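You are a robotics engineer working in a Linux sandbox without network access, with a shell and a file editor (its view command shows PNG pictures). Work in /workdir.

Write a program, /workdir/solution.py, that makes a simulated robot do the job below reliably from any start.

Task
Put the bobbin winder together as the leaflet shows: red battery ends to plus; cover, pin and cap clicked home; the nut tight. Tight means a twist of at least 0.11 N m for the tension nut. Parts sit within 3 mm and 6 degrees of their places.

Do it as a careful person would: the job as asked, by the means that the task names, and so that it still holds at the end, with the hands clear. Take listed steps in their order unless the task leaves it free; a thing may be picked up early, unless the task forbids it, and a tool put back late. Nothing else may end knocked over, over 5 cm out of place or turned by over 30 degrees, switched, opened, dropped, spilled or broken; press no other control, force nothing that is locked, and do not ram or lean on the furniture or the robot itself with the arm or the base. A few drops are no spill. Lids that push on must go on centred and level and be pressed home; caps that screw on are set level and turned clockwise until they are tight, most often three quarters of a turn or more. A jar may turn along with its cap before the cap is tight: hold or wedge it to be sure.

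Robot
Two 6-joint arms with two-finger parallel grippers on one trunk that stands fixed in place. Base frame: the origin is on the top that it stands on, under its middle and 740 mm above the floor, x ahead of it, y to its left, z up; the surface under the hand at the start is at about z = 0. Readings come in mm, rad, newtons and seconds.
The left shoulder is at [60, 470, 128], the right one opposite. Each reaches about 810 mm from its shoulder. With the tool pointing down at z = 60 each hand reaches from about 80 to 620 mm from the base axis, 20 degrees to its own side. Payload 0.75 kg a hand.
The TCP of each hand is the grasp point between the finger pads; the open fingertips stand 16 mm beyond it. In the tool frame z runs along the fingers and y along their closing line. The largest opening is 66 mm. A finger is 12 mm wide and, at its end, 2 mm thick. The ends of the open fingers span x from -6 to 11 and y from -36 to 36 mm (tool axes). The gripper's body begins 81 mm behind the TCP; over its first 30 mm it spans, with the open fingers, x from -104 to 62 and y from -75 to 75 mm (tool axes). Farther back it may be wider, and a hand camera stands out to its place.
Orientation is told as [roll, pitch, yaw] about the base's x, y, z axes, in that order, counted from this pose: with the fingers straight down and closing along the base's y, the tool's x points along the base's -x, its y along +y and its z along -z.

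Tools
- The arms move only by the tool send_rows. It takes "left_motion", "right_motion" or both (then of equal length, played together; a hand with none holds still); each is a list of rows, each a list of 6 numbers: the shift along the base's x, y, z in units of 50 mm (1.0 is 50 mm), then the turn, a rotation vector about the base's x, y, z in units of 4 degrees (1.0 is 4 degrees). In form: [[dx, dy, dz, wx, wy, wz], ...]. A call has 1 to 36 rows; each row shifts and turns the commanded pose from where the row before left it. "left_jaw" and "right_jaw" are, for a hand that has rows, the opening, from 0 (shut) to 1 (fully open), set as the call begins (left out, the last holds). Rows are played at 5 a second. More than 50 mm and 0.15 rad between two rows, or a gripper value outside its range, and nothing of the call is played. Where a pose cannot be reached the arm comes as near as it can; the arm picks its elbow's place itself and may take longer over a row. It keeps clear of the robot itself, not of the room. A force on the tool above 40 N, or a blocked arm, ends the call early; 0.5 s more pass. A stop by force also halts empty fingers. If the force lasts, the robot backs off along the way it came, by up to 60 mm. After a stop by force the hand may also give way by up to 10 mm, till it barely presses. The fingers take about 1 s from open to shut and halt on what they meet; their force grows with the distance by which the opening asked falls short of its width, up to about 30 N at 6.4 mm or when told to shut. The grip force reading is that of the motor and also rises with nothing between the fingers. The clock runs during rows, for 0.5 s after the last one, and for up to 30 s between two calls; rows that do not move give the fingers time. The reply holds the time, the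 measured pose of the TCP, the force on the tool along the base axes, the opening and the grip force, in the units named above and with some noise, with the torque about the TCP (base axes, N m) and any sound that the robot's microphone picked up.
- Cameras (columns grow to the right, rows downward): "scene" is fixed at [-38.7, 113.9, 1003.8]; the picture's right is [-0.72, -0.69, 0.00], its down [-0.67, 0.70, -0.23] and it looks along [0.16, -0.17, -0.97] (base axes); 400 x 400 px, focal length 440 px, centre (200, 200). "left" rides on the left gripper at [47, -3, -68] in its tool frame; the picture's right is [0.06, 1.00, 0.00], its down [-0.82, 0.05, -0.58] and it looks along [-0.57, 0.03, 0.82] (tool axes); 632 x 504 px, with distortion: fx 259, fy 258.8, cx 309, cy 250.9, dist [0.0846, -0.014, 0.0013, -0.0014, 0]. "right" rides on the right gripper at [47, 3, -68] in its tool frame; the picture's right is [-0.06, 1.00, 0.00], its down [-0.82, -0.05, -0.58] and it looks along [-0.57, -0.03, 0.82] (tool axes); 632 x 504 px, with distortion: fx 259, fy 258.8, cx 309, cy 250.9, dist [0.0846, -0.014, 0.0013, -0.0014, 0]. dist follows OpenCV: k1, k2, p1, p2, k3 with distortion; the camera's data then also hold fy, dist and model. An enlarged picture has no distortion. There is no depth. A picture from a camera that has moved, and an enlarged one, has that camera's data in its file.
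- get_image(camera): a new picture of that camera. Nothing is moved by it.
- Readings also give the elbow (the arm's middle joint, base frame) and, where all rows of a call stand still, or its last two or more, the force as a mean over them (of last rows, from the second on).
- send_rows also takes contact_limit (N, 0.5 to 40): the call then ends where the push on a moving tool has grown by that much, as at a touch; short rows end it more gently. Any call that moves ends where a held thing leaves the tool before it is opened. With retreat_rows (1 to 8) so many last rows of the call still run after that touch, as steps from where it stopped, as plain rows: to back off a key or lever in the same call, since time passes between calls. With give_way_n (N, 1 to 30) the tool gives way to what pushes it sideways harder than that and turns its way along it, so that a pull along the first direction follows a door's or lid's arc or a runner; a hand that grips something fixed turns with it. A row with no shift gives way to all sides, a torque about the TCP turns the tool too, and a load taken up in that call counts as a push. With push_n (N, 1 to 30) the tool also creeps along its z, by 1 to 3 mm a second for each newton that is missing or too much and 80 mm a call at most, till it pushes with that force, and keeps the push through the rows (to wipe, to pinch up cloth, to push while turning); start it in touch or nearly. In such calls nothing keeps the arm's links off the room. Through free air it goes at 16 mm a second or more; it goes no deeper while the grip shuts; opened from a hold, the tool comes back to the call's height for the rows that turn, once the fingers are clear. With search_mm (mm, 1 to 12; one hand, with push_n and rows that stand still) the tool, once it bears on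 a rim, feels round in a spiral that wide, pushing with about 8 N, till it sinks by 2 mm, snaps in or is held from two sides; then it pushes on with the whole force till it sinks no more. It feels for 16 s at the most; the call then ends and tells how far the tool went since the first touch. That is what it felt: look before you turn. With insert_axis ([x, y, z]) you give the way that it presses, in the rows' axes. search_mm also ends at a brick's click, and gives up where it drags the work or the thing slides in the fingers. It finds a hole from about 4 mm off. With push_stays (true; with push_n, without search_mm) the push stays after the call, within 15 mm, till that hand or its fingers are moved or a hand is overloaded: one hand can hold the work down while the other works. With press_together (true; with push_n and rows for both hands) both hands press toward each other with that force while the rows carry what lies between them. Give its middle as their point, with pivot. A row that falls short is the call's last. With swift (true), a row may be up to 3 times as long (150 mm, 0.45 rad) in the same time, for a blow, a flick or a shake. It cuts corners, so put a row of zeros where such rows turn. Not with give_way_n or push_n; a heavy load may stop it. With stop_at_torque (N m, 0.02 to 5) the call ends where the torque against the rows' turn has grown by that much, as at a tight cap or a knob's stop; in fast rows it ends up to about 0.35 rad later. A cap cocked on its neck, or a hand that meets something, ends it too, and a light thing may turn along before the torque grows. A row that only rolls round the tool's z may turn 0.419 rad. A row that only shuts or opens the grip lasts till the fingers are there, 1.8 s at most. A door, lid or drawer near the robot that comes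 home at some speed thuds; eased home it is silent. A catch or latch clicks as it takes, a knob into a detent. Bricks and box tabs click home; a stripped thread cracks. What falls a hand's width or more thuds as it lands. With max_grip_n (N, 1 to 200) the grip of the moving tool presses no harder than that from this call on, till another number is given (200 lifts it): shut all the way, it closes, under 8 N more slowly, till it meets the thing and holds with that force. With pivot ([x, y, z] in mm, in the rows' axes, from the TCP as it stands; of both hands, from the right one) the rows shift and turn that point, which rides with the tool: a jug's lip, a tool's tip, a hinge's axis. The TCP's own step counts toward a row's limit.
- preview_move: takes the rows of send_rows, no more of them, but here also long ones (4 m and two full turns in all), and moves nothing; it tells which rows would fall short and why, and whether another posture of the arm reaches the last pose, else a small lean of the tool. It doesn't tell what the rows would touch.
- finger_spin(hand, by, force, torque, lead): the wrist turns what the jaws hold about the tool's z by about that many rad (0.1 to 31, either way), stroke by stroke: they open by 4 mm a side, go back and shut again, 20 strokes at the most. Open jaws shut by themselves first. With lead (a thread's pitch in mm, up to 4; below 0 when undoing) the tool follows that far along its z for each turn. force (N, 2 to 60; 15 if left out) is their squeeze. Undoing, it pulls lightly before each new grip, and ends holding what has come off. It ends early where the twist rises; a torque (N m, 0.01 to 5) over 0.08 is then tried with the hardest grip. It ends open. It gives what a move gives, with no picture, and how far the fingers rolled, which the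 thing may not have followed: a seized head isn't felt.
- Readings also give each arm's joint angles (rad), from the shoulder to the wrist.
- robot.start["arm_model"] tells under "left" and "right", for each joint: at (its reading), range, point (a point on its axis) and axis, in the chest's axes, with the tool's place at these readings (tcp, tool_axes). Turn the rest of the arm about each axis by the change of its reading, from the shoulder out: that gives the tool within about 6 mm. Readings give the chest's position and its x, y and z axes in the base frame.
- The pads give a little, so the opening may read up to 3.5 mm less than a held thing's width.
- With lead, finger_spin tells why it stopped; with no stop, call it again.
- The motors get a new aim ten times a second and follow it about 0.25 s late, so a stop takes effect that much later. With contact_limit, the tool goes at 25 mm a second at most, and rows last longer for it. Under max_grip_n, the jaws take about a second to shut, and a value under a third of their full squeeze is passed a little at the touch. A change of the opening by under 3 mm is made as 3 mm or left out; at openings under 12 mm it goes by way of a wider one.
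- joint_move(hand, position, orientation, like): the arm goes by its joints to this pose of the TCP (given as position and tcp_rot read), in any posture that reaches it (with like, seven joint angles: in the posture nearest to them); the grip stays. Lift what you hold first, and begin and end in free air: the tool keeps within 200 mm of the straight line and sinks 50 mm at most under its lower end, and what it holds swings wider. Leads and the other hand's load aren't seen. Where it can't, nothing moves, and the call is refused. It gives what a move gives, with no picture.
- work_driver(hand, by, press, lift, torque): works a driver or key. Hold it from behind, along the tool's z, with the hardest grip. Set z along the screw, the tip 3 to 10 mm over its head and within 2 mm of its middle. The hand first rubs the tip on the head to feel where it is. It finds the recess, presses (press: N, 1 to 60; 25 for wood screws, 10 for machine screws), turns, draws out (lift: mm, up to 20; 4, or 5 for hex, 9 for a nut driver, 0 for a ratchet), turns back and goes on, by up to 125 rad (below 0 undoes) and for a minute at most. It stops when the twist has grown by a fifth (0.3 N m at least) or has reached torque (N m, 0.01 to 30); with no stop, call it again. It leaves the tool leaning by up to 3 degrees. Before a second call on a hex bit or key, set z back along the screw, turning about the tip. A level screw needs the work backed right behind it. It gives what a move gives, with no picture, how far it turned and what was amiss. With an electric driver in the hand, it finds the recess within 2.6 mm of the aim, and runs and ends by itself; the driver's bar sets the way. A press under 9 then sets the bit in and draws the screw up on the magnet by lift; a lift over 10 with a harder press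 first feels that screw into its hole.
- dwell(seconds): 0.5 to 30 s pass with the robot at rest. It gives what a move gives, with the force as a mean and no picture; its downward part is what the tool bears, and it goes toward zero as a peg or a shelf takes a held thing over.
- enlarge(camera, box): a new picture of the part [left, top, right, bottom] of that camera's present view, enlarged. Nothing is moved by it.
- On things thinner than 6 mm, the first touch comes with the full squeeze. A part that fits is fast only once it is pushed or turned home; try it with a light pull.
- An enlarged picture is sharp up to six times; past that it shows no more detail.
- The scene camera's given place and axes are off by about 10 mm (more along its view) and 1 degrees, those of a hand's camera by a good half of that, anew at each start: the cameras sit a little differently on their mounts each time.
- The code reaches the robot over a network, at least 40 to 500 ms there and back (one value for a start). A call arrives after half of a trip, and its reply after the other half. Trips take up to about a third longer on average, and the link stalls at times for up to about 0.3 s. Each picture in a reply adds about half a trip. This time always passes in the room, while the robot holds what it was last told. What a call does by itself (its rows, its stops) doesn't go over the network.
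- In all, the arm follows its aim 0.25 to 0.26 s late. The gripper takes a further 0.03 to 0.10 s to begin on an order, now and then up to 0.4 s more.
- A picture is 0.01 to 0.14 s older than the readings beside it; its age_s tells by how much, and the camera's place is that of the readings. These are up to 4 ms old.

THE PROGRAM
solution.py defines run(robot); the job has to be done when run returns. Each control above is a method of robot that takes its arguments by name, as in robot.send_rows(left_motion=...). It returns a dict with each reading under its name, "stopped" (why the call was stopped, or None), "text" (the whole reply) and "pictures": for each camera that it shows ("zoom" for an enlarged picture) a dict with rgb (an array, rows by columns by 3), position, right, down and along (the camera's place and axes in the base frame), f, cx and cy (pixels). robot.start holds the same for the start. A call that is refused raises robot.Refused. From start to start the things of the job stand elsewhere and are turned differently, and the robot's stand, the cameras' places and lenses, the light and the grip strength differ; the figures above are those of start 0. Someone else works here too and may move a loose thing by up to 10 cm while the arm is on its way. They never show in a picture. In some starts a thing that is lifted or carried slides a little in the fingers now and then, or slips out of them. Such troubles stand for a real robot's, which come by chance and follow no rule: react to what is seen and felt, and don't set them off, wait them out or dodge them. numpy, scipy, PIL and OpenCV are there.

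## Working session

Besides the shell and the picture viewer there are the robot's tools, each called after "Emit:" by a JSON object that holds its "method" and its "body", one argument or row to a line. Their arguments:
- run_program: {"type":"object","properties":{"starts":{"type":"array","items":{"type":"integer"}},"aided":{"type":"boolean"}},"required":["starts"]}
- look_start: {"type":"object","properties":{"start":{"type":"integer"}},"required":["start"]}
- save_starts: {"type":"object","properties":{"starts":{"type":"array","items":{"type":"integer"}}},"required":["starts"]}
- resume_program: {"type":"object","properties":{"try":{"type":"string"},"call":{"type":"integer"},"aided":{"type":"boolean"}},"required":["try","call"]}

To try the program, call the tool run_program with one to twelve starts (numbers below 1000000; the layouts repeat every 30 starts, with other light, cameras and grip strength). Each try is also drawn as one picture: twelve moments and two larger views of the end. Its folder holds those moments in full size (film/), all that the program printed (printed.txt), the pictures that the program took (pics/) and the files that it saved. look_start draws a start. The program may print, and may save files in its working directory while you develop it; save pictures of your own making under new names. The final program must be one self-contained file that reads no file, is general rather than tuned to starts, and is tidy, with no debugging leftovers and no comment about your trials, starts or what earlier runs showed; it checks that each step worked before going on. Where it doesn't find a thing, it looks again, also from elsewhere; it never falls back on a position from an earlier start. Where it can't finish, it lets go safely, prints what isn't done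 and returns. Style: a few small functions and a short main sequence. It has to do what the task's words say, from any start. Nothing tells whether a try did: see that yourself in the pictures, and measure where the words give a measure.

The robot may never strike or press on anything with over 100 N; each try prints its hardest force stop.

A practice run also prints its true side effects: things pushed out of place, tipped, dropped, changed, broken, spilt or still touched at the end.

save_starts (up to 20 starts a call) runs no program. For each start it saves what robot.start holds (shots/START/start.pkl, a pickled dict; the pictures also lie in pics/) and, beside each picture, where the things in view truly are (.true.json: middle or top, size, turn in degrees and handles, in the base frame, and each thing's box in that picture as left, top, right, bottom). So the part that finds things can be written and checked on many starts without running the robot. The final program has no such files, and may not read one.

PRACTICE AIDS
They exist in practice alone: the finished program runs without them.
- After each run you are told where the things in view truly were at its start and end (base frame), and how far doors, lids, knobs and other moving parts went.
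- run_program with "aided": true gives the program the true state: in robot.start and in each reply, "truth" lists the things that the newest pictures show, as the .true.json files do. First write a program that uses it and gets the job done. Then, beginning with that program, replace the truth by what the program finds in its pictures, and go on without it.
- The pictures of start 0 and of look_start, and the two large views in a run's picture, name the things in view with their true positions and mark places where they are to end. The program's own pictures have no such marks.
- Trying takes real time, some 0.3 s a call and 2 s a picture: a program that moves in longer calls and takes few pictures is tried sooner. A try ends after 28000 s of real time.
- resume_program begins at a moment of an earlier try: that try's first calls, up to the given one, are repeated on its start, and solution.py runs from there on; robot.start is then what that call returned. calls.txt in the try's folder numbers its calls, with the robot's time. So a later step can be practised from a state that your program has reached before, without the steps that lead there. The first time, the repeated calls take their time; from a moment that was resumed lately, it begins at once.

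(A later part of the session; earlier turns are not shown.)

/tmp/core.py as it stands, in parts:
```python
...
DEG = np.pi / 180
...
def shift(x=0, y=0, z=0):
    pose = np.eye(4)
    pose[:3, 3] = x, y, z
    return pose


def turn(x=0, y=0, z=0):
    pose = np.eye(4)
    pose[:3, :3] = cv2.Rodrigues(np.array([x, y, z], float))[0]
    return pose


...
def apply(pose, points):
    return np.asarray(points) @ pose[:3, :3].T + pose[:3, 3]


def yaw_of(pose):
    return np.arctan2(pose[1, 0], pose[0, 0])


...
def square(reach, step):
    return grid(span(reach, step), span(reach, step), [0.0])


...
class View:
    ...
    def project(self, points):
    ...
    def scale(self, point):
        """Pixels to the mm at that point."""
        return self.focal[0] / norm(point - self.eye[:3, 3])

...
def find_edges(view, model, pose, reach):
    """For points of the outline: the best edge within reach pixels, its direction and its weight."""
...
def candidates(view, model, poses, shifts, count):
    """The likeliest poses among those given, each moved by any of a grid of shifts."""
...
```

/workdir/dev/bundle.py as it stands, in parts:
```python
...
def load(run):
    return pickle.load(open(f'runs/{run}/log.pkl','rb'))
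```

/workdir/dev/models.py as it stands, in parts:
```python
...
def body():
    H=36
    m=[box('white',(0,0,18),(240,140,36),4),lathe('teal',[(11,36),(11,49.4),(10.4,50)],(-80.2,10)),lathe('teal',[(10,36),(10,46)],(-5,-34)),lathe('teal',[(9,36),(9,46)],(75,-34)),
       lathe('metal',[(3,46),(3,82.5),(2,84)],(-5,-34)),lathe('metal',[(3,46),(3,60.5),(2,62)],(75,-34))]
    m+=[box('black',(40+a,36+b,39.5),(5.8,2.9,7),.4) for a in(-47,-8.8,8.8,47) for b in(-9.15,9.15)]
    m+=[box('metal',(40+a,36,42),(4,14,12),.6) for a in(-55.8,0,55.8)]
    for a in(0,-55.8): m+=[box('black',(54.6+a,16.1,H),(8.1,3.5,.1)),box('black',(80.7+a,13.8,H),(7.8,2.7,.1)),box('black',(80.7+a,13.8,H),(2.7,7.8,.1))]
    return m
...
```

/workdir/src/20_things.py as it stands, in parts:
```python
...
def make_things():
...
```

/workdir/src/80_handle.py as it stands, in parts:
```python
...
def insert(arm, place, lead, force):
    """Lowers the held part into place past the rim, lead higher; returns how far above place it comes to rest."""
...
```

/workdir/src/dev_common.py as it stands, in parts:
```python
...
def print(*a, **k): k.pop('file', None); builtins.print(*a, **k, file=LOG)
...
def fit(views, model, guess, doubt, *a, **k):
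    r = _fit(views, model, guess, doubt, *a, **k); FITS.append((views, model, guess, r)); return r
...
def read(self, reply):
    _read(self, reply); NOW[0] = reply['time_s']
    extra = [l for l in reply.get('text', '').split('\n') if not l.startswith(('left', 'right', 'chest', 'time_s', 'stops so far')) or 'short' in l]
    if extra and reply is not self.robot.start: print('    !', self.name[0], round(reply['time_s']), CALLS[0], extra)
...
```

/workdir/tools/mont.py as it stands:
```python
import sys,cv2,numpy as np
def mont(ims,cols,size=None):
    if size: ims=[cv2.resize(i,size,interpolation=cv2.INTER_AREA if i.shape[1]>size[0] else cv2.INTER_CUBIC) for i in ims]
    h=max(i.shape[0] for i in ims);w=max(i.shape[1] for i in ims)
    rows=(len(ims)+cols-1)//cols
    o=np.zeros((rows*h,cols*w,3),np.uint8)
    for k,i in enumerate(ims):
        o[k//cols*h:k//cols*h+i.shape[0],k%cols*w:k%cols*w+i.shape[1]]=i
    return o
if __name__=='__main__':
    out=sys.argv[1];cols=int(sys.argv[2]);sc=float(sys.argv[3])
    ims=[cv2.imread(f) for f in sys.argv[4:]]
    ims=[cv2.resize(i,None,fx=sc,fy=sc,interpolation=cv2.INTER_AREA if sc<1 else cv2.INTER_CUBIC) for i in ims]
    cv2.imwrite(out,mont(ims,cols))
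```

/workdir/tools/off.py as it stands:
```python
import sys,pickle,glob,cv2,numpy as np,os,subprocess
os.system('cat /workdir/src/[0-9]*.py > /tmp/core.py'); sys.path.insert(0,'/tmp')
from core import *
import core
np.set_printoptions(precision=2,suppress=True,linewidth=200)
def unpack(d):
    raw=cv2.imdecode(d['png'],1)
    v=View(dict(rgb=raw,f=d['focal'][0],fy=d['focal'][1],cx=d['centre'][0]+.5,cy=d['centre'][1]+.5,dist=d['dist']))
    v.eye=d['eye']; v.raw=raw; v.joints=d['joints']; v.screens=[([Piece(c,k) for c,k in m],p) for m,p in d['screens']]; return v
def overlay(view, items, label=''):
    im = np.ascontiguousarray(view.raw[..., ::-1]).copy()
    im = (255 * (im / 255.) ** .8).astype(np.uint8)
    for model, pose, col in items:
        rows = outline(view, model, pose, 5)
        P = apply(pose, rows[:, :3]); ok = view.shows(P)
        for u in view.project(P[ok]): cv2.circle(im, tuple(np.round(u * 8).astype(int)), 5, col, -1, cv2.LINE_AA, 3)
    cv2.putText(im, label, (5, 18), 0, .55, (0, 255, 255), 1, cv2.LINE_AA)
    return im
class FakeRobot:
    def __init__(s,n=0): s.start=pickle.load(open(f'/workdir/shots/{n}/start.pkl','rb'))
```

```bash
cd /workdir; sed -n '/-- screw/,/install nut/p' runs/027_start12/log.txt | cut -c1-200; echo; sed -n '/^survey/,$p' runs/027_start3/log.txt | cut -c1-220 | grep -v 'advance' | awk '!s[$0]++' | (head -30; echo ...; tail -32)
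```

```text
-- screw call 444 t=666
   stroke 2.88964900506917 [-0.82  2.93  2.75] 0.020313738865897428 [-6.2, 9.3, 14.0] 26.0
   back -2.8922892322770726 [ 0.67  0.56 -1.57] 0.04215967494425513 [0.8, -0.4, 1.1] 33.9
   stroke 2.8917006062342274 [ 1.08  1.62 -2.2 ] -0.024253835676966557 [0.6, 0.0, -0.4] 25.8
   back -2.885191588302834 [ 0.24  1.3  -2.69] -0.025746137140642566 [0.4, -0.2, 0.6] 33.6
   stroke 2.892865802092164 [ 0.75  2.07 -3.12] 0.043736687236225626 [1.4, -0.1, 0.1] 25.8
   back -2.88231240044133 [-0.21  1.13 -3.19] -0.04057495124479682 [-0.8, -0.6, -1.3] 33.9
   stroke 2.8866193849928883 [ 0.36  2.72 -3.44] -0.004389970195068219 [1.2, -0.3, 0.6] 25.8
   back -2.8930170459873605 [ 0.47  1.82 -3.43] -0.0051685652763110695 [-0.1, 0.9, 0.2] 33.9
   stroke 2.8901771567737775 [ 0.35  2.67 -3.6 ] 0.0015373898804910194 [0.4, 1.1, -0.2] 25.8
   back -2.8802300114321215 [ 0.04  1.65 -3.2 ] -0.003025969462792628 [1.3, -1.1, 0.4] 33.6
   stroke 2.8908137221296326 [-0.09  2.79 -4.11] 0.027598790318541518 [-1.6, 1.1, -0.3] 26.0
   back -2.883937188721581 [ 0.02  1.72 -3.62] -0.02211982561725364 [-1.8, 0.5, -1.0] 33.9
   stroke 2.8843233746732975 [ 1.    2.09 -4.29] 0.07619511744681867 [2.6, -1.1, -0.1] 25.8
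   back -2.8880613045077816 [ 0.49  1.42 -4.21] 0.019581321464696502 [-0.4, -2.4, 1.2] 33.9
    ! l 748 473 ['stopped in row 3 (left hand): the torque grew by the amount asked; the commanded pose is now the measured one']
SETBACK the left arm was stopped
   stroke -2.5439604916017546 [ 0.21  0.65 -4.07] -0.1424436851936474 [2.4, -1.1, -0.1] 25.8
   tighten [-2.52 -2.53] 0.032401862590014756 [0.07, -0.08, 0.03] 25.5 29.7
   tighten [-2.48 -2.49] 0.09279134282122255 [0.12, -0.12, 0.09] 25.5 30.1
   tighten [-2.44 -2.46] 0.14058815255401855 [-0.08, 0.03, 0.14] 25.5 30.3
   tighten [-2.4  -2.42] 0.06845662094395341 [0.14, -0.05, 0.07] 25.5 30.1
   tighten [-2.36 -2.38] 0.1287081476249007 [0.1, 0.14, 0.14] 25.5 29.5
   tighten [-2.32 -2.34] 0.13131305386032427 [-0.07, 0.01, 0.13] 25.5 30.2
   tighten [-2.28 -2.3 ] 0.0671442509380214 [0.09, 0.0, 0.07] 25.5 29.3
   tighten [-2.24 -2.26] 0.1102698183936696 [0.12, -0.07, 0.11] 25.5 30.4
   tighten [-2.2  -2.22] 0.16884265159849912 [-0.15, -0.27, 0.15] 25.5 30.2
   tighten [-2.16 -2.18] 0.17113710370478238 [0.06, -0.06, 0.17] 25.5 29.8
   tighten [-2.12 -2.14] 0.19160099550563692 [-0.07, 0.0, 0.19] 25.5 30.0
   tighten [-2.08 -2.1 ] 0.18109248198731545 [-0.05, 0.0, 0.18] 25.5 30.2
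   tighten [-2.04 -2.06] 0.1858279249784109 [-0.1, -0.06, 0.18] 25.8 29.7
   tighten [-2.   -2.02] 0.16973080693135187 [-0.04, 0.02, 0.17] 25.5 30.0
   tighten [-1.96 -1.98] 0.15392765341515927 [-0.02, -0.07, 0.15] 25.5 29.9
   tighten [-1.92 -1.94] 0.17216958735950094 [-0.07, -0.2, 0.16] 25.5 30.1
   tighten [-1.88 -1.89] 0.14534752843033188 [-0.11, -0.05, 0.14] 25.5 30.3
   tighten [-1.84 -1.86] 0.1516657657749657 [0.02, 0.14, 0.16] 25.8 29.6
   tighten [-1.8  -1.82] 0.1820002333201589 [-0.11, 0.01, 0.18] 25.8 30.0
   tighten [-1.76 -1.78] 0.21329869070287572 [-0.08, -0.03, 0.21] 25.8 30.7
  [060] measure l nut q=0.48 at (239.8,234.8,65.7) tilt 1.9 d=(-0.7,4.8,0.1,0.3,2.2,0)
   seat off [-0.72  4.8   0.13]
install nut  t=804 cpu=115 call=519

survey  t=108 cpu=24 call=53
  [016] measure s first battery q=0.88 at (158.5,-51.9,8) tilt 0.0 d=(-0.3,0.1,0,0,0,0)
  [017] measure s second battery q=0.00 at (103.4,-52.8,8) tilt 0.0 d=(0,0,0,0,0,0)
  [018] measure s cover q=0.89 at (129.4,-192.6,8) tilt 0.0 d=(0.1,-0.5,0,0,0,-0.1)
  [019] measure s pin q=0.82 at (285.6,-241.5,8) tilt 0.0 d=(0.6,0.2,0,0,0,0)
  [020] measure s rest q=0.95 at (284.9,-105.9,15) tilt 0.0 d=(0,0.9,0,0,0,0)
  [021] measure s cap q=0.09 at (280.1,-41.3,15.5) tilt 6.7 d=(0.4,-3.2,0.5,2.9,-6,0)
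  [022] measure s first disc q=0.61 at (218.7,-41.3,16) tilt 0.0 d=(-0.3,0.4,0,0,0,0)
  [023] measure s second disc q=0.63 at (219.1,-91.6,16) tilt 0.0 d=(0,0.3,0,0,0,0)
  [024] measure s spring q=0.10 at (215.3,-142.4,8) tilt 0.0 d=(0.8,-4,0,0,0,0)
  [025] measure s nut q=0.14 at (215.8,-190.2,8) tilt 0.9 d=(-1.4,-4,0,-0.8,0.3,0)
  [026] measure s bobbin q=0.97 at (220.7,-242.3,14) tilt 0.0 d=(0.7,0.3,0,0,0,0)
  [027] measure s spring q=0.66 at (174.7,-130.3,8) tilt 0.0 d=(1.1,-0.1,0,0,0,0)
  [028] measure s spool q=0.81 at (392.8,-204.6,0) tilt 0.0 d=(0,0.1,0,0,0,0)
  [029] measure s cap q=0.61 at (255.1,-20.5,16.1) tilt 5.5 d=(-0.6,-0.2,1.1,0.4,-1.7,0)
  [030] measure s second battery q=0.46 at (418.6,-495.2,0) tilt 0.0 d=(-1.1,-1,0,0,0,-0.1)
search_small scene [('first battery', [158.0, -52.0, 8.0]), ('second battery', None), ('cover', [129.0, -193.0, 8.0]), ('pin', [286.0, -242.0, 8.0]), ('rest', [285.0, -106.0, 15.0]), ('spool', [393.0, -205.0, -0.0]), ('c
  [031] measure r second battery q=0.68 at (102.1,-51.7,8) tilt 0.0 d=(-1.2,-1.3,0,0,0,0.5)
  [032] measure r nut q=0.03 at (219.7,-192.1,8) tilt 0.6 d=(0.5,-0.2,0,0.2,-0.6,0)
  [033] measure r nut q=0.45 at (176.5,-193.1,8) tilt 5.6 d=(-0.2,-0.2,0,-0.2,0.1,0)
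search_small right [('second battery', [102.0, -52.0, 8.0]), ('nut', None)] t=173 cpu=69 call=108
  [034] measure r nut q=0.10 at (221.9,-190.5,8) tilt 0.2 d=(-1.1,2,0,0.2,0.1,0)
  [035] measure r nut q=0.45 at (176.4,-193.7,8.1) tilt 1.1 d=(0,-0.3,0,-1.1,-0.1,0)
search_small right [('nut', None)] t=185 cpu=71 call=120
search_small right [('nut', None)] t=199 cpu=72 call=129
search_small right [('nut', None)] t=207 cpu=74 call=142
  [036] measure l nut q=0.14 at (213.9,-196.7,8) tilt 0.4 d=(5.1,-6,0,0.4,0,0)
search_small left [('nut', None)] t=221 cpu=76 call=166
search_small left [('nut', None)] t=233 cpu=78 call=180
  [037] measure l nut q=0.04 at (214.3,-192.2,8) tilt 0.6 d=(0.6,-5.6,0,0.2,-0.6,0)
...
search_small right [('nut', None)] t=941 cpu=182 call=1087
  [086] measure l nut q=0.00 at (214.9,-191.6,8) tilt 0.0 d=(-0.1,-5,0,0,0,0)
search_small left [('nut', None)] t=954 cpu=185 call=1111
search_small left [('nut', None)] t=967 cpu=186 call=1125
  [087] measure l nut q=0.07 at (215.2,-194.4,8) tilt 3.7 d=(2.8,-4.7,0,-3,-2.1,0)
search_small left [('nut', None)] t=977 cpu=188 call=1138
search_small left [('nut', None)] t=993 cpu=189 call=1146
  [088] measure s nut q=0.14 at (215.8,-190.2,8) tilt 0.9 d=(-1.4,-4,0,-0.9,0.3,0)
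search_small scene [('nut', None)] t=998 cpu=191 call=1169
  [089] measure r nut q=0.03 at (219.7,-192.2,8) tilt 0.5 d=(0.6,-0.2,0,0.2,-0.5,0)
  [090] measure r nut q=0.47 at (176.9,-193.3,8) tilt 7.7 d=(0.1,-0.5,0,-0.4,-1.6,0)
search_small right [('nut', None)] t=1012 cpu=194 call=1188
  [091] measure r nut q=0.09 at (221.5,-190.7,8) tilt 0.6 d=(-0.9,1.7,0,0.5,0.2,0)
  [092] measure r nut q=0.57 at (176.9,-193.4,8.1) tilt 4.0 d=(0.6,0.5,0.1,2.7,-3.3,0)
search_small right [('nut', [177.0, -193.0, 8.0])] t=1023 cpu=195 call=1200
  [093] measure_body l  q=0.84 at (158.8,206.1,0.2) tilt 0.2 d=(0.1,0.1,0.2,0.2,0,0)
    lower l (0.2,-0.5,38.0|2) (0.4,-0.3,5.7|2) (0.7,-0.7,0.1|2)
drag_body left  t=1068 cpu=196 call=1215
search_large scene [('body', [611.0, 202.0, 0.0])] t=1074 cpu=201 call=1218
SETBACK the body is out of reach
Trying again: the body is out of reach.
SETBACK the first disc could not be fitted
Traceback (most recent call last):
  File "solution.py", line 1588, in run
    install(bench, bench.things[name]); robot.report()
    ~~~~~~~^^^^^^^^^^^^^^^^^^^^^^^^^^^
  File "solution.py", line 1508, in g
    r = f(*a, **k); print(f'{name}', *[x.name for x in a if isinstance(x, (Thing, Camera))], show(a, r), f't={NOW[0]:.0f} cpu={time.process_time():.0f} call={CALLS[0]}'); return r
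  File "solution.py", line 1441, in install
    raise Setback(f"the {part.name} could not be fitted")
<run_path>.Setback: the first disc could not be fitted
```

```bash
cd /workdir; sed -n '/^survey/,$p' runs/027_start21/log.txt | cut -c1-260 | grep -v 'advance\|real\|measure s' | head -70
```

```text
survey  t=110 cpu=24 call=53
search_small scene [('first battery', [165.0, -55.0, 8.0]), ('second battery', [109.0, -50.0, 8.0]), ('cover', [119.0, -153.0, 8.0]), ('pin', [272.0, -251.0, 8.0]), ('rest', [286.0, -119.0, 15.0]), ('spool', [281.0, -190.0, 8.0]), ('cap', [335.0, -52.0, 9.0]),
take fit left first battery 6.2 lean 20 t=110 cpu=62
  [031] measure l first battery q=0.44 at (163.6,-54.8,8.1) tilt 0.0 d=(0.3,-1,0.1,0,0,-0.7)
    lower l (-0.6,1.1,14.5|3) (-0.1,0.3,1.4|2) (-0.1,0.4,0.7|7)
    width 12.9 14 21.3
    width 12.9 14 21.6
    loose 0.87 [-1.42  0.28  2.86]
  [032] measure_held l first battery q=0.87 at (146.3,178.7,89.2) tilt 1.3 d=(-1.4,0.3,2.9,0,1.5,-0.3)
  [033] measure_body l  q=0.79 at (179.9,195.6,0.2) tilt 0.4 d=(-0.1,0,0,0,0.1,0)
    lower l (0.7,-0.7,16.7|3) (0.4,0.6,13.2|2) (0.3,0.7,11.1|1) (0.4,0.6,9.9|2) (0.1,0.8,9.4|6) (-0.1,0.6,6.8|8) (-0.4,0.3,3.8|11)
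insert left 3.8 t=220 cpu=64 call=119
SETBACK the first battery came to rest 4 mm above its seat
Trying again: the first battery came to rest 4 mm above its seat.
    width 13.1 14 21.7
    loose 0.96 [-3.37 -0.05  3.47]
  [034] measure_held l first battery q=0.96 at (149,177.5,91.9) tilt 16.1 d=(-3.4,0,3.5,0,15.2,-0.1)
SETBACK the first battery sits badly in the hand
Trying again: the first battery sits badly in the hand.
    width 13.1 14 21.7
    loose 1.0 [-3.14 -0.01  3.22]
  [035] measure_held l first battery q=1.00 at (247.8,19.7,43.1) tilt 15.8 d=(-3.1,0,3.2,-0.1,14.8,-0.2)
    lower l (0.9,0.7,12.0|2) (0.6,0.5,3.5|2) (0.6,0.2,1.0|3) (0.3,-0.0,0.9|5) (0.1,-0.4,0.9|6)
set_down left  t=252 cpu=65 call=135
take fit left first battery 3.3 lean 0 t=252 cpu=66
  [036] measure l first battery q=0.93 at (247.4,23.3,0) tilt 0.0 d=(-5.3,-0.3,0,0,0,0.1)
    lower l (-0.6,1.0,12.7|2) (-0.5,0.1,1.1|2) (-0.2,-0.1,-0.4|2)
    width 13.1 14 20.5
    width 13.1 14 20.3
    loose 0.9 [ 0.85 -0.19  1.38]
  [037] measure_held l first battery q=0.90 at (145.1,181.4,89.3) tilt 1.4 d=(0.9,-0.2,1.4,0.1,-1.4,0)
  [038] measure_body l  q=0.85 at (180.2,195.3,0) tilt 0.2 d=(0,-0.1,0.1,-0.1,0,0)
    lower l (0.1,-0.1,15.8|4) (-0.1,-0.4,12.7|2) (-0.4,-0.2,10.9|3) (-0.3,-0.1,9.1|3) (-0.6,0.5,7.4|2) (-0.3,-0.2,4.0|2) (-0.3,-0.5,1.1|2) (-0.4,-0.6,-0.1|9) (-0.3,-0.9,-0.4|17)
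insert left -0.4 t=298 cpu=67 call=164
  [039] measure l first battery q=0.86 at (146.3,179.7,36.1) tilt 0.2 d=(-0.4,-0.5,0,0,0,-0.1)
   seat off [-0.4  -0.47 -0.01]
install first battery  t=302 cpu=67 call=167
take relay right cover 8.9 lean 8 t=302 cpu=76
  [040] measure r cover q=0.81 at (120.4,-152.7,8) tilt 0.0 d=(0.2,-1.2,0,0,0,0.2)
    lower r (0.5,0.6,17.2|2) (-0.2,0.8,3.1|3) (-0.1,0.7,1.3|3)
    width 29.3 28.6 22.3
    width 29.1 28.6 22.7
    loose 0.91 [-0.73  0.65  1.79]
  [041] measure_held r cover q=0.91 at (242.1,25,41.1) tilt 0.3 d=(-0.7,0.6,1.8,-0.1,0.3,-0.1)
    lower r (0.1,-0.2,11.9|2) (0.3,0.3,4.9|2) (0.2,0.7,2.5|3) (0.0,0.2,0.1|5) (0.0,0.3,-0.1|7)
set_down right  t=354 cpu=78 call=189
take relay left second battery 4.0 lean 20 t=354 cpu=87
  [042] measure l second battery q=0.78 at (109.3,-49.3,8.1) tilt 0.0 d=(-1.1,-0.2,0.1,0,0,-0.3)
    lower l (-0.5,0.3,14.8|2) (-0.0,-0.2,2.4|2) (0.3,-0.2,-0.3|2)
    width 49.6 14 23.0
    width 49.6 14 22.4
    loose 0.86 [0.05 0.33 0.55]
  [043] measure_held l second battery q=0.87 at (338.1,36.6,38.5) tilt 1.0 d=(0.1,0.4,0.3,-0.4,-1.1,0)
    lower l (0.3,0.1,12.3|3) (-0.0,0.5,4.4|2) (0.2,0.2,0.8|2) (0.0,0.5,-0.4|2) (-0.1,0.5,-0.8|6)
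set_down left  t=407 cpu=89 call=211
take fit left second battery 3.9 lean 0 t=407 cpu=90
  [044] measure l second battery q=0.94 at (340.4,35.5,0.1) tilt 0.0 d=(-1,-2.4,0.1,0,0,0.3)
    lower l (-0.8,0.4,13.5|2) (-0.3,-0.4,1.8|2) (-0.2,-0.5,-0.4|2)
    width 13.1 14 21.8
    width 13.1 14 21.7
    loose 0.9 [-0.01 -0.17  1.1 ]
  [045] measure_held l second battery q=0.90 at (106.4,222.3,88.5) tilt 5.1 d=(0,-0.2,1.1,0.1,-1,-0.1)
  [046] measure_body l  q=0.86 at (179.9,195.2,0.5) tilt 0.2 d=(0,-0.2,0.1,-0.2,0,0)
    lower l (0.1,-0.5,16.2|3) (-0.3,-0.1,13.7|3) (0.0,-0.2,11.5|3) (0.4,-0.4,9.7|3) (0.3,-0.4,8.0|2) (-0.0,0.6,4.3|3) (-0.5,-0.1,1.7|3) (-0.5,-0.4,0.1|6) (-0.4,-0.8,-0.5|16)
insert left -0.5 t=444 cpu=91 call=237
  [047] measure l second battery q=0.85 at (106.7,219.2,36.7) tilt 5.1 d=(-0.6,0.7,0,0,0,0)
   seat off [-0.57  0.66 -0.04]
install second battery  t=449 cpu=91 call=240
take fit left cover 2.7 lean 0 t=449 cpu=91
  [048] measure l cover q=0.90 at (243.5,25.4,0.1) tilt 0.0 d=(1.5,1.1,0.1,0,0,-0.8)
```

```bash
cd /workdir; cat > /tmp/a1.py <<'E'
import sys; sys.path.insert(0,'/workdir/tools')
from off import *
from mont import mont
f=sorted(glob.glob('/workdir/runs/027_start3/t*.pkl'))[-1]
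d=pickle.load(open(f,'rb')); v=unpack(d['view']); body=make_things()['body']
rough=body.model[:4]
guesses = candidates(v, rough, [shift(330) @ turn(z=a * DEG) for a in range(0,360,6)], square(330, 8), 8)
items=[]
for g in guesses:
    reaches = np.maximum(np.array([15, 9, 5, 2]) * v.scale(guesses[0][:3, 3]), (6, 4, 3, 2))
    p,q,_=fit([v],body.model,g,(20,20,5,.02,.02,.1),reaches); print(g[:3,3],round(yaw_of(g)/DEG),p[:3,3],round(yaw_of(p)/DEG),round(q,2), len(find_edges(v,body.model,p,2)[0]) if find_edges(v,body.model,p,2) else 0); items.append((body.model,p,(255,0,255)))
a=cv2.resize(overlay(v,items),None,fx=1.5,fy=1.5)
R='/workdir/runs/027_start'
ims=[a]+[cv2.imread(R+x) for x in ('3/f033.jpg','3/f092.jpg')]
print(os.popen(f"grep 'nut q=0.[3-9]' {R}14/log.txt | head -8; grep 'spool' {R}12/log.txt | head -20 | cut -c1-150;grep 'measure_held l spool' {R}2/log.txt").read())
cv2.imwrite('/workdir/view/a.png',mont(ims,3))
E
python /tmp/a1.py
```

```text
[194. 216.   0.] -54 [191.63 213.94   4.19] -55 0.73 290
[194. 216.   0.] 126 [191.76 214.08   3.98] 125 0.2 292
[218. 184.   0.] -54 [215.   183.     0.78] -55 0.23 290
[194. 216.   0.] -60 [191.64 213.93   4.16] -55 0.73 290
[178. 240.   0.] 126 [179.14 237.33  -1.84] 124 0.12 291
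[202. 224.   0.] -48 [197.85 219.13  -0.52] -52 0.2 290
[194. 224.   0.] 120 [191.86 214.12   3.62] 125 0.19 292
[610. 208.   0.] 90 [611.25 201.62   0.09] 89 0.85 25
  [031] measure r nut q=0.50 at (149.6,-173,8) tilt 2.4 d=(-0.4,0,0,-0.7,1,0)
  [036] measure r nut q=0.53 at (148.8,-172.4,8.1) tilt 3.7 d=(-1,0.6,0.1,2.4,4.5,0)
  [040] measure s nut q=0.34 at (434.8,-401.6,0) tilt 0.7 d=(-3.2,2.4,0.1,1.4,1.1,0)
  [046] measure r nut q=0.50 at (148.9,-172.8,8) tilt 2.1 d=(-0.7,0.1,0,1,2.3,0)
  [051] measure r nut q=0.50 at (149.4,-172.1,8) tilt 1.2 d=(-0.6,0.5,0,1.3,2.3,0)
  [056] measure r nut q=0.46 at (149.1,-172.8,8) tilt 1.0 d=(-0.8,0.2,0,0.8,2.9,0)
  [060] measure s nut q=0.33 at (-2.8,114,0) tilt 2.3 d=(-1.9,0.1,0,0.2,1.3,0)
  [062] measure r nut q=0.50 at (149.4,-172.2,8) tilt 0.9 d=(-0.8,0.9,0,2.1,3,0)
  [030] measure s spool q=0.53 at (354.8,-385,0) tilt 0.0 d=(-0.2,-0.6,0,0,0,0)
search_small scene [('first battery', [214.0, -53.0, 8.0]), ('second battery', None), ('cover', [181.0, -193.0, 8.0]), ('pin', None), ('rest', [336.0,
search_small right [('second battery', [155.0, -52.0, 8.0]), ('pin', [329.0, -245.0, 8.0]), ('spool', None)] t=198 cpu=78 call=112
search_small right [('spool', None)] t=215 cpu=80 call=122
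  [038] measure r spool q=0.55 at (352.4,-382.5,0) tilt 0.0 d=(0,-0.1,0,0,0,0)
search_small right [('spool', None)] t=231 cpu=81 call=132
search_small right [('spool', None)] t=240 cpu=82 call=142
  [039] measure l spool q=0.53 at (350.7,-387.1,0) tilt 0.0 d=(0.5,-1.8,0,0,0,0)
search_small left [('spool', None)] t=256 cpu=86 call=166
search_small left [('spool', None)] t=274 cpu=87 call=178
search_small left [('spool', None)] t=287 cpu=90 call=191
search_small left [('spool', None)] t=305 cpu=90 call=198
SETBACK not found: spool
Trying again: not found: spool.
  [040] measure s spool q=0.54 at (354.8,-385,0) tilt 0.0 d=(-0.1,-0.4,0,0,0,0)
search_small scene [('spool', None)] t=311 cpu=94 call=221
search_small right [('spool', None)] t=330 cpu=97 call=238
search_small right [('spool', None)] t=344 cpu=98 call=248
  [041] measure r spool q=0.53 at (352.6,-382.3,0) tilt 0.0 d=(0,0,0,0,0,0)
search_small right [('spool', None)] t=360 cpu=100 call=258
  [051] measure_held l spool q=0.27 at (244.9,250.2,174.1) tilt 1.2 d=(-0.7,0.1,0.6,0.4,-1.2,0)
  [052] measure_held l spool q=0.28 at (247.1,250.6,173.2) tilt 1.0 d=(-0.4,0.1,-0.5,0,-1.2,0)
  [053] measure_held l spool q=0.51 at (363.4,34.8,34.6) tilt 1.1 d=(0,0.2,-4.3,0.3,-0.9,0)
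  [055] measure_held l spool q=0.44 at (246,247.9,175) tilt 0.8 d=(0.2,-0.1,1.2,0,-0.6,0)
```

View /workdir/view/a.png

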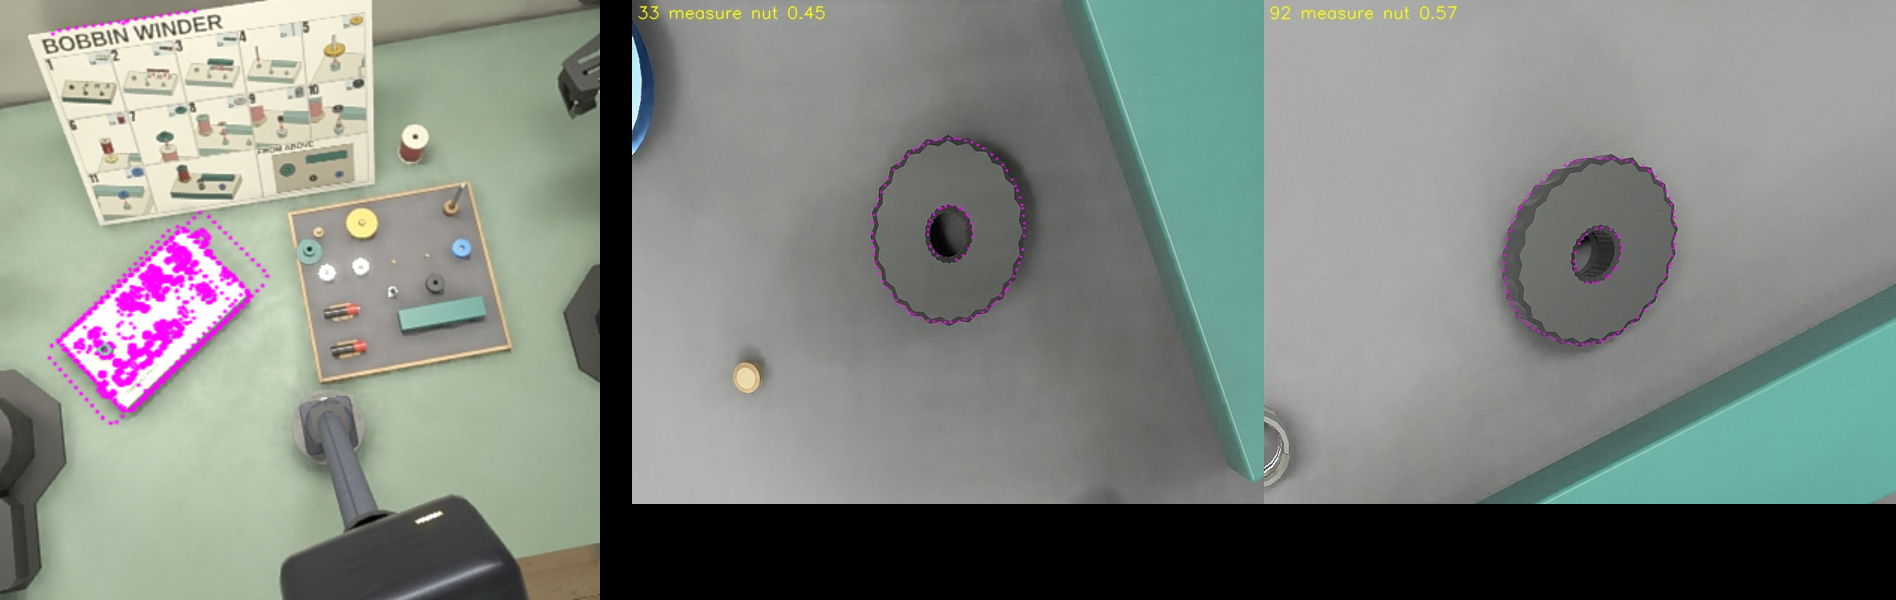

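```bash
cd /workdir; cat > /tmp/a2.py <<'E'
import sys; sys.path.insert(0,'/workdir/tools')
from off import *
from mont import mont
T=make_things(); ims=[]
for x in sys.argv[1:]:
    d=pickle.load(open(f'/workdir/runs/{x}.pkl','rb')); v=unpack(d['views'][-1]); m=T[d['thing'] or 'body'].model
    im=(255*(v.raw[...,::-1]/255.)**.8).astype(np.uint8).copy()
    P,pix,out,w=find_edges(v,m,d['pose'],2); U=v.project(apply(d['pose'],P)); miss=((U-pix)*out).sum(1)
    for u,ww,mm in zip(U,w,miss): cv2.circle(im,tuple(np.round(u*8).astype(int)),8,(0,255,0) if ww>.7 and abs(mm)<1.2 else (0,255,255) if ww>.7 else (255,0,0),-1,cv2.LINE_AA,3)
    c=U.mean(0).astype(int); h=int(np.ptp(U,axis=0).max()*.6)+5
    im=cv2.getRectSubPix(im,(2*h,2*h),(float(c[0]),float(c[1]))); ims.append(cv2.resize(im,(480,480),interpolation=cv2.INTER_CUBIC))
cv2.imwrite('/workdir/view/a.png',mont(ims,3))
E
python /tmp/a2.py 027_start12/f030 027_start12/f038 027_start2/f051 027_start2/f053 027_start2/f054 026_start6/f047; for s in 17 2; do grep -A8 'measure_held l pin' runs/027_start$s/log.txt | grep 'lower\|press\|snap\|loose' | cut -c1-250;  grep -A8 'measure_held l cap' runs/027_start$s/log.txt | grep 'lower\|press\|snap\|loose' | cut -c1-250; done; grep -A8 'measure_held l cover' runs/027_start21/log.txt | grep 'lower\|press\|snap\|loose' | cut -c1-250
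```

```text
    lower l (0.5,-0.2,18.2|3) (0.1,0.0,14.6|3) (-0.3,0.3,13.3|3) (-0.3,0.1,11.5|4) (0.2,-0.2,10.3|7) (-0.1,-0.4,7.9|5) (1.7,-1.8,5.8|11)
    ! l 335 175 ['heard: snap']
    press 8 [-0.11 -0.21  0.53] [1.8, -1.4, 11.9]
    lower l (0.8,-0.7,25.2|3) (-0.3,0.1,21.8|3) (-0.8,0.5,19.3|2) (-0.0,-0.2,18.2|2) (-0.6,0.4,16.5|3) (-0.6,0.5,13.9|3) (-0.6,0.4,5.8|2) (-0.9,0.8,1.9|2) (-0.1,-0.0,0.2|8) (0.6,-0.9,0.2|11)
    ! l 578 317 ['heard: snap']
    press 8 [ 0.26 -0.28 -1.11] [-0.9, 0.5, 14.0]
    lower l (-0.0,-0.1,18.1|2) (-0.8,0.8,15.5|2) (-1.1,0.9,12.5|2) (-0.7,0.6,12.0|2) (-1.1,0.5,10.3|4) (-0.7,-0.5,8.1|6) (-0.5,-0.8,4.1|10)
    press 8 [-0.22 -0.53  2.97] [0.7, -1.1, 13.2]
    ! l 299 194 ['heard: snap']
    press 12 [-1.75  0.72 -1.41] [0.1, -0.4, 17.0]
    lower l (-0.7,0.5,25.7|2) (-0.2,-0.0,21.7|2) (-0.2,-0.3,20.1|3) (-0.3,-0.5,18.6|2) (-0.4,0.2,16.5|2) (-0.5,0.0,13.3|3) (0.3,-0.4,6.5|2) (0.0,-0.3,0.7|3) (0.4,-0.6,0.1|9)
    ! l 585 366 ['heard: snap']
    press 8 [ 0.06 -0.18 -1.1 ] [-0.4, -0.1, 16.4]
    lower l (-0.1,0.1,18.1|3) (-0.1,-0.5,14.1|3) (0.2,-0.4,12.4|2) (0.1,-0.3,11.3|2) (-0.1,0.4,8.9|3) (0.0,-0.1,6.7|8) (0.4,-0.1,5.8|24)
    press 8 [ 0.37 -0.08  5.73] [0.9, 1.4, 24.0]
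    press 12 [ 0.44 -0.2   5.72] [-1.0, 3.6, 29.0]
    press 16 [ 0.44 -0.2   5.62] [0.5, 5.9, 34.2]
    lower l (-0.1,0.3,9.2|3) (-0.1,0.7,6.2|2) (-0.2,0.2,3.3|2) (-0.2,-0.0,0.7|7) (0.1,-0.4,-0.0|17)
    ! l 515 283 ['heard: snap']
```

View /workdir/view/a.png

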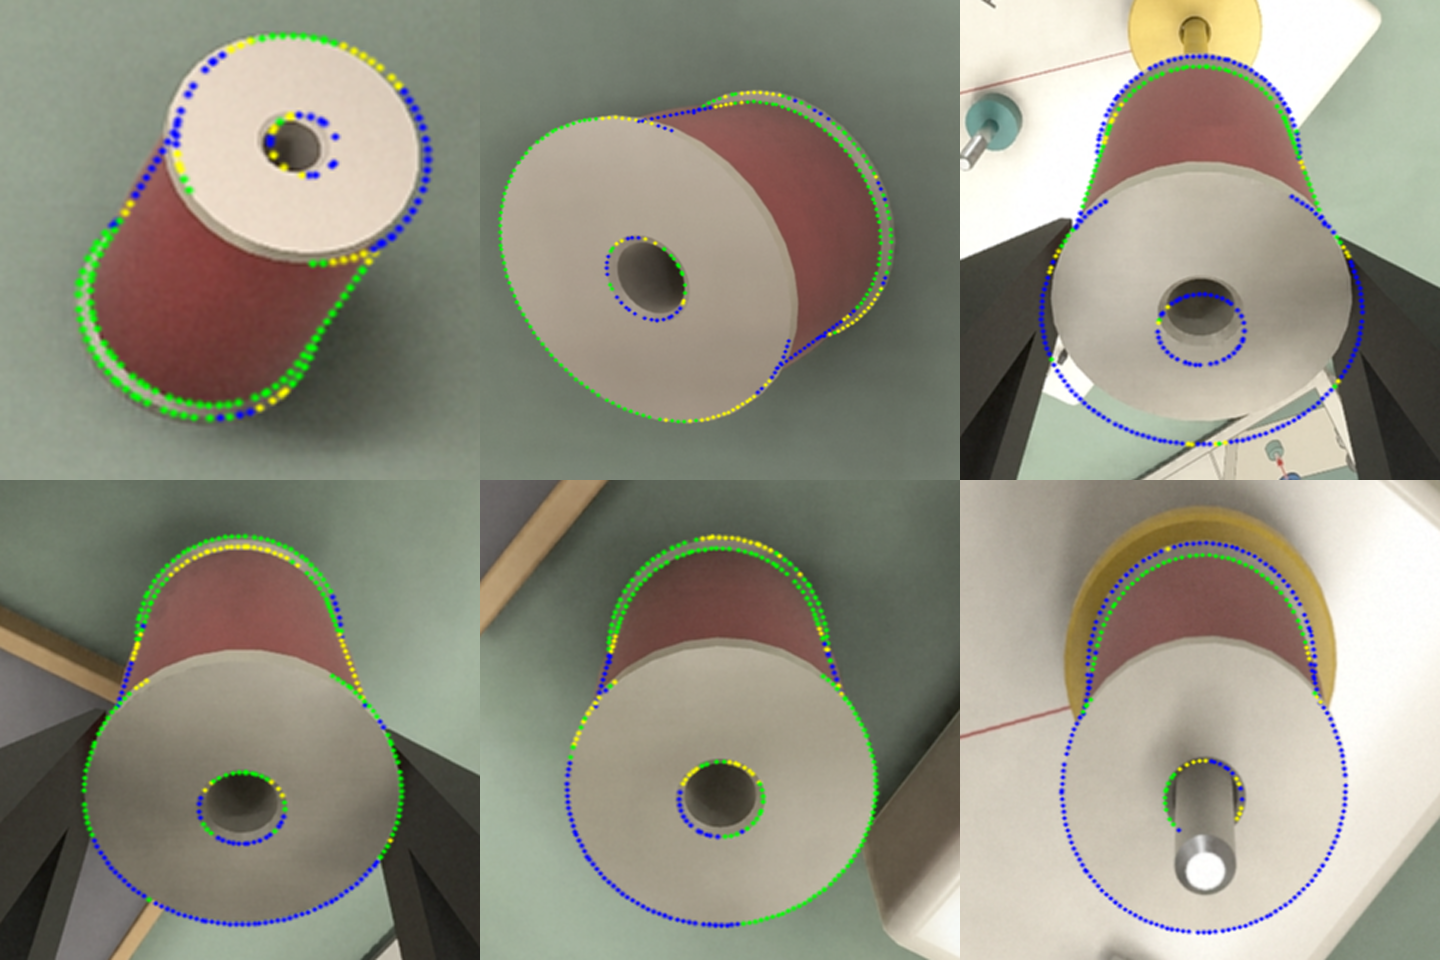

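```bash
cd /workdir; sed -n '/take fit left cover/,$p' runs/027_start21/log.txt | cut -c1-200 | grep -v 'advance\|real'; python tools/mont.py view/a.png 2 1 runs/027_start21/f04[89].jpg runs/027_start21/f05[01].jpg; grep -A12 'take.*spool' runs/027_start2/log.txt | grep 'take\|lower\|width\|spool q' | cut -c1-200
```

```text
take fit left cover 2.7 lean 0 t=449 cpu=91
  [048] measure l cover q=0.90 at (243.5,25.4,0.1) tilt 0.0 d=(1.5,1.1,0.1,0,0,-0.8)
    lower l (-0.2,0.5,16.4|2) (-0.2,0.3,0.6|2) (-0.5,0.7,-0.8|2)
    width 27.7 28.6 22.7
    width 27.7 28.6 22.3
    loose 0.88 [0.1  0.14 0.72]
  [049] measure_held l cover q=0.89 at (126.4,200.8,91.3) tilt 0.2 d=(0.1,0.1,0.5,-0.2,0,-0.1)
  [050] measure_body l  q=0.93 at (180.1,195.2,0.3) tilt 0.7 d=(0.1,0.1,0,0.2,0,0)
    lower l (-0.1,0.1,18.1|3) (-0.1,-0.5,14.1|3) (0.2,-0.4,12.4|2) (0.1,-0.3,11.3|2) (-0.1,0.4,8.9|3) (0.0,-0.1,6.7|8) (0.4,-0.1,5.8|24)
insert left 5.8 t=494 cpu=92 call=269
    press 8 [ 0.37 -0.08  5.73] [0.9, 1.4, 24.0]
    press 12 [ 0.44 -0.2   5.72] [-1.0, 3.6, 29.0]
    press 16 [ 0.44 -0.2   5.62] [0.5, 5.9, 34.2]
    lower l (-0.1,0.3,9.2|3) (-0.1,0.7,6.2|2) (-0.2,0.2,3.3|2) (-0.2,-0.0,0.7|7) (0.1,-0.4,-0.0|17)
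    ! l 515 283 ['heard: snap']
    press 8 [ 0.2   0.24 -0.4 ] [1.6, 0.5, 23.2]
  [051] measure l cover q=1.00 at (126,200.6,36.9) tilt 0.7 d=(-0.9,-0.4,0.1,0,0,-0.1)
   seat off [-0.9  -0.35  0.07]
install cover  t=517 cpu=92 call=285
take relay right spool 1.5 lean 0 t=162 cpu=51
  [037] measure r spool q=0.41 at (546.1,-294.6,0) tilt 0.0 d=(-4.9,4,0.1,0,0,0)
    lower r (0.0,0.4,24.5|3) (0.1,0.3,1.4|3) (-0.6,-0.3,-2.3|1)
    width 36.8 37 22.5
    width 36.8 37 22.2
  [038] measure_held r spool q=0.49 at (207.7,23.1,36.7) tilt 0.3 d=(1.1,0.2,-2.3,0.2,-0.5,0)
    lower r (-0.1,-0.2,11.6|2) (0.1,0.7,4.2|6) (-0.0,0.8,4.0|14)
take relay right pin 1.0 lean 0 t=200 cpu=52
take fit left spool 1.0 lean 0 t=377 cpu=56
  [050] measure l spool q=0.60 at (207.7,25.5,0.5) tilt 0.1 d=(0.9,-0.1,0.2,0,0,0)
    lower l (0.2,-0.2,24.6|2) (-0.3,0.3,3.1|2) (-0.2,-0.1,0.7|2)
    width 36.8 37 22.2
    width 36.8 37 22.2
  [051] measure_held l spool q=0.27 at (244.9,250.2,174.1) tilt 1.2 d=(-0.7,0.1,0.6,0.4,-1.2,0)
    width 36.8 37 22.2
take fit left spool 1.6 lean 0 t=420 cpu=58
  [054] measure l spool q=0.58 at (363.3,36.2,0) tilt 0.0 d=(0,1.6,0,0,0,0)
    lower l (0.4,0.9,24.9|2) (-0.1,0.4,2.7|2) (-0.2,0.3,1.3|2)
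    width 36.8 37 22.0
    width 36.8 37 21.7
  [055] measure_held l spool q=0.44 at (246,247.9,175) tilt 0.8 d=(0.2,-0.1,1.2,0,-0.6,0)
    lower l (-0.1,0.6,80.9|2) (-0.4,-0.1,77.7|2) (0.0,-0.2,76.1|3) (0.0,-0.8,74.4|2) (-0.3,-0.1,72.8|2) (0.2,-0.7,69.6|2) (0.4,-0.9,62.9|1) (0.1,-0.4,55.6|1) (0.4,-0.7,48.2|2) (-0.1,0.1,41.2|2) (0.2,-
  [057] measure l spool q=0.45 at (245,249.6,56.8) tilt 0.1 d=(-0.8,0.2,0,0,0,0)
```

View /workdir/view/a.png

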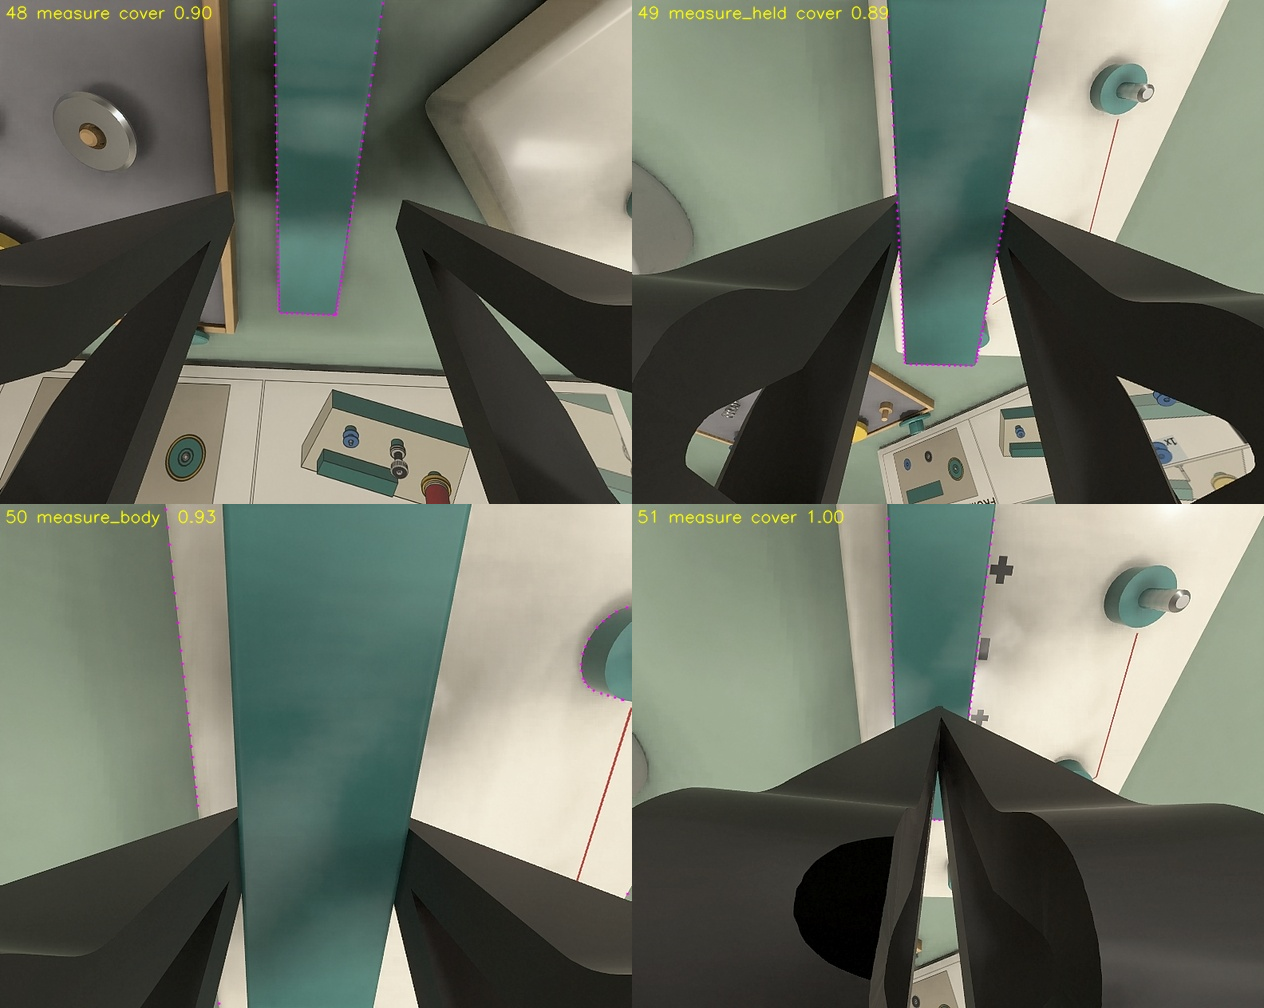

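```bash
cd /workdir; grep -A4 'measure_held l cover' runs/026_start0/log.txt | cut -c1-250;  grep -A7 'measure_held l cover' runs/026_start0/log.txt | tail -3; for s in 2 17 12 19 21; do echo == $s; grep -h 'measure_held' runs/027_start$s/log.txt | sed 's/.*measure_held//; s/at (.*) tilt//' | tr '\n' ';'; echo; done;  grep -A1 'measure_held r' runs/027_start{2,17}/log.txt | grep 'lower r' | cut -c1-200
```

```text
  [045] measure_held l cover q=0.83 at (126.6,195.1,88.9) tilt 0.5 d=(-0.9,0,0.2,0,0.4,0.1)
  [046] measure_body l  q=0.90 at (181.6,194.2,-0.2) tilt 0.6 d=(0,0,0,0.1,0,0)
    lower l (-0.3,0.1,17.9|2) (0.1,-0.6,12.8|3) (0.1,0.2,10.6|2) (0.1,-0.1,7.4|2) (0.2,0.2,1.3|2) (0.3,0.0,0.7|13)
insert left 0.7 t=512 cpu=65 call=237
   height 0.6981140355803319
    ! l 516 239 ['heard: snap']
    press 8 [ 0.34  0.32 -0.29] [0.4, -3.1, 14.9]
   height after press [ 0.34  0.32 -0.29] 30.1
== 2
 r spool q=0.49  0.3 d=(1.1,0.2,-2.3,0.2,-0.5,0); r pin q=0.97  0.6 d=(0.5,0.2,0.3,0.1,-0.7,0); l pin q=0.84  0.7 d=(0.1,0.3,1.9,0.4,-0.1,0); l rest q=0.90  0.2 d=(-1,-0.1,0.3,-0.2,-0.2,0); l spool q=0.27  1.2 d=(-0.7,0.1,0.6,0.4,-1.2,0); l spool q=0.28  1.0 d=(-0.4,0.1,-0.5,0,-1.2,0); l spool q=0.51  1.1 d=(0,0.2,-4.3,0.3,-0.9,0); l spool q=0.44  0.8 d=(0.2,-0.1,1.2,0,-0.6,0); r cap q=0.81  1.6 d=(0.7,0,0.5,0.2,1.2,0); l cap q=0.87  0.9 d=(-0.1,0,-0.4,0.1,0.4,0);
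== 17
 r spool q=0.75  0.1 d=(1,0,0.6,0,0,-0.1); r pin q=0.77  0.4 d=(0.7,-0.5,2.2,-0.4,-0.1,0); l pin q=0.89  0.7 d=(-2.2,-0.1,1.3,0,0.5,0); l rest q=0.87  0.5 d=(-0.5,0,0.9,0.4,-0.1,0); l spool q=0.44  0.3 d=(0.6,0.1,0.7,0.1,-0.5,0); r cap q=0.80  1.0 d=(-0.3,0,-0.6,-0.2,0.7,0); l cap q=0.79  0.8 d=(1,0.1,-0.4,0.1,0.3,0);
== 12
 l first disc q=0.87  0.4 d=(-0.5,0.2,1.2,0,-0.1,0); l second disc q=0.74  0.8 d=(-1.2,0.2,1.1,-0.4,0.3,0); l spring q=0.57  0.2 d=(0,-0.1,0,0.1,0.1,0); r nut q=0.72  0.5 d=(0.5,0.1,1.5,0,0.1,0); l nut q=0.65  0.1 d=(-0.7,0,0.8,-0.1,0.1,0); r bobbin q=0.85  0.3 d=(-0.1,0.1,-0.1,-0.1,-0.1,0); l bobbin q=0.78  0.7 d=(-0.9,0.1,1,0.1,0,0);
== 19
 l first disc q=0.93  0.6 d=(0.7,0.1,0.6,-0.4,-0.5,0); l second disc q=0.88  0.7 d=(1.1,0.2,0.3,0.3,0,0); l spring q=0.53  0.4 d=(-0.1,0,-0.1,0,-0.3,0); r nut q=0.61  0.9 d=(0.6,-0.1,0.4,0.1,0.7,0); l nut q=0.73  0.3 d=(-0.3,0.1,1.4,0.1,0.1,0); r bobbin q=0.97  0.2 d=(-1.2,-0.1,1.6,0.1,-0.1,0); l bobbin q=0.74  0.3 d=(2.2,0.1,0.4,0,0,0);
== 21
 l first battery q=0.87  1.3 d=(-1.4,0.3,2.9,0,1.5,-0.3); l first battery q=0.96  16.1 d=(-3.4,0,3.5,0,15.2,-0.1); l first battery q=1.00  15.8 d=(-3.1,0,3.2,-0.1,14.8,-0.2); l first battery q=0.90  1.4 d=(0.9,-0.2,1.4,0.1,-1.4,0); r cover q=0.91  0.3 d=(-0.7,0.6,1.8,-0.1,0.3,-0.1); l second battery q=0.87  1.0 d=(0.1,0.4,0.3,-0.4,-1.1,0); l second battery q=0.90  5.1 d=(0,-0.2,1.1,0.1,-1,-0.1); l cover q=0.89  0.2 d=(0.1,0.1,0.5,-0.2,0,-0.1);
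runs/027_start2/log.txt-    lower r (-0.1,-0.2,11.6|2) (0.1,0.7,4.2|6) (-0.0,0.8,4.0|14)
runs/027_start2/log.txt-    lower r (-0.6,-0.3,9.7|0) (0.1,0.3,2.8|3) (0.1,0.5,1.8|12)
runs/027_start17/log.txt-    lower r (0.1,-1.7,10.6|1) (0.9,0.5,2.6|2) (1.0,1.1,1.7|12)
runs/027_start17/log.txt-    lower r (-0.3,-0.6,9.7|2) (0.2,0.5,3.9|2) (-0.1,-0.2,1.6|7)
```

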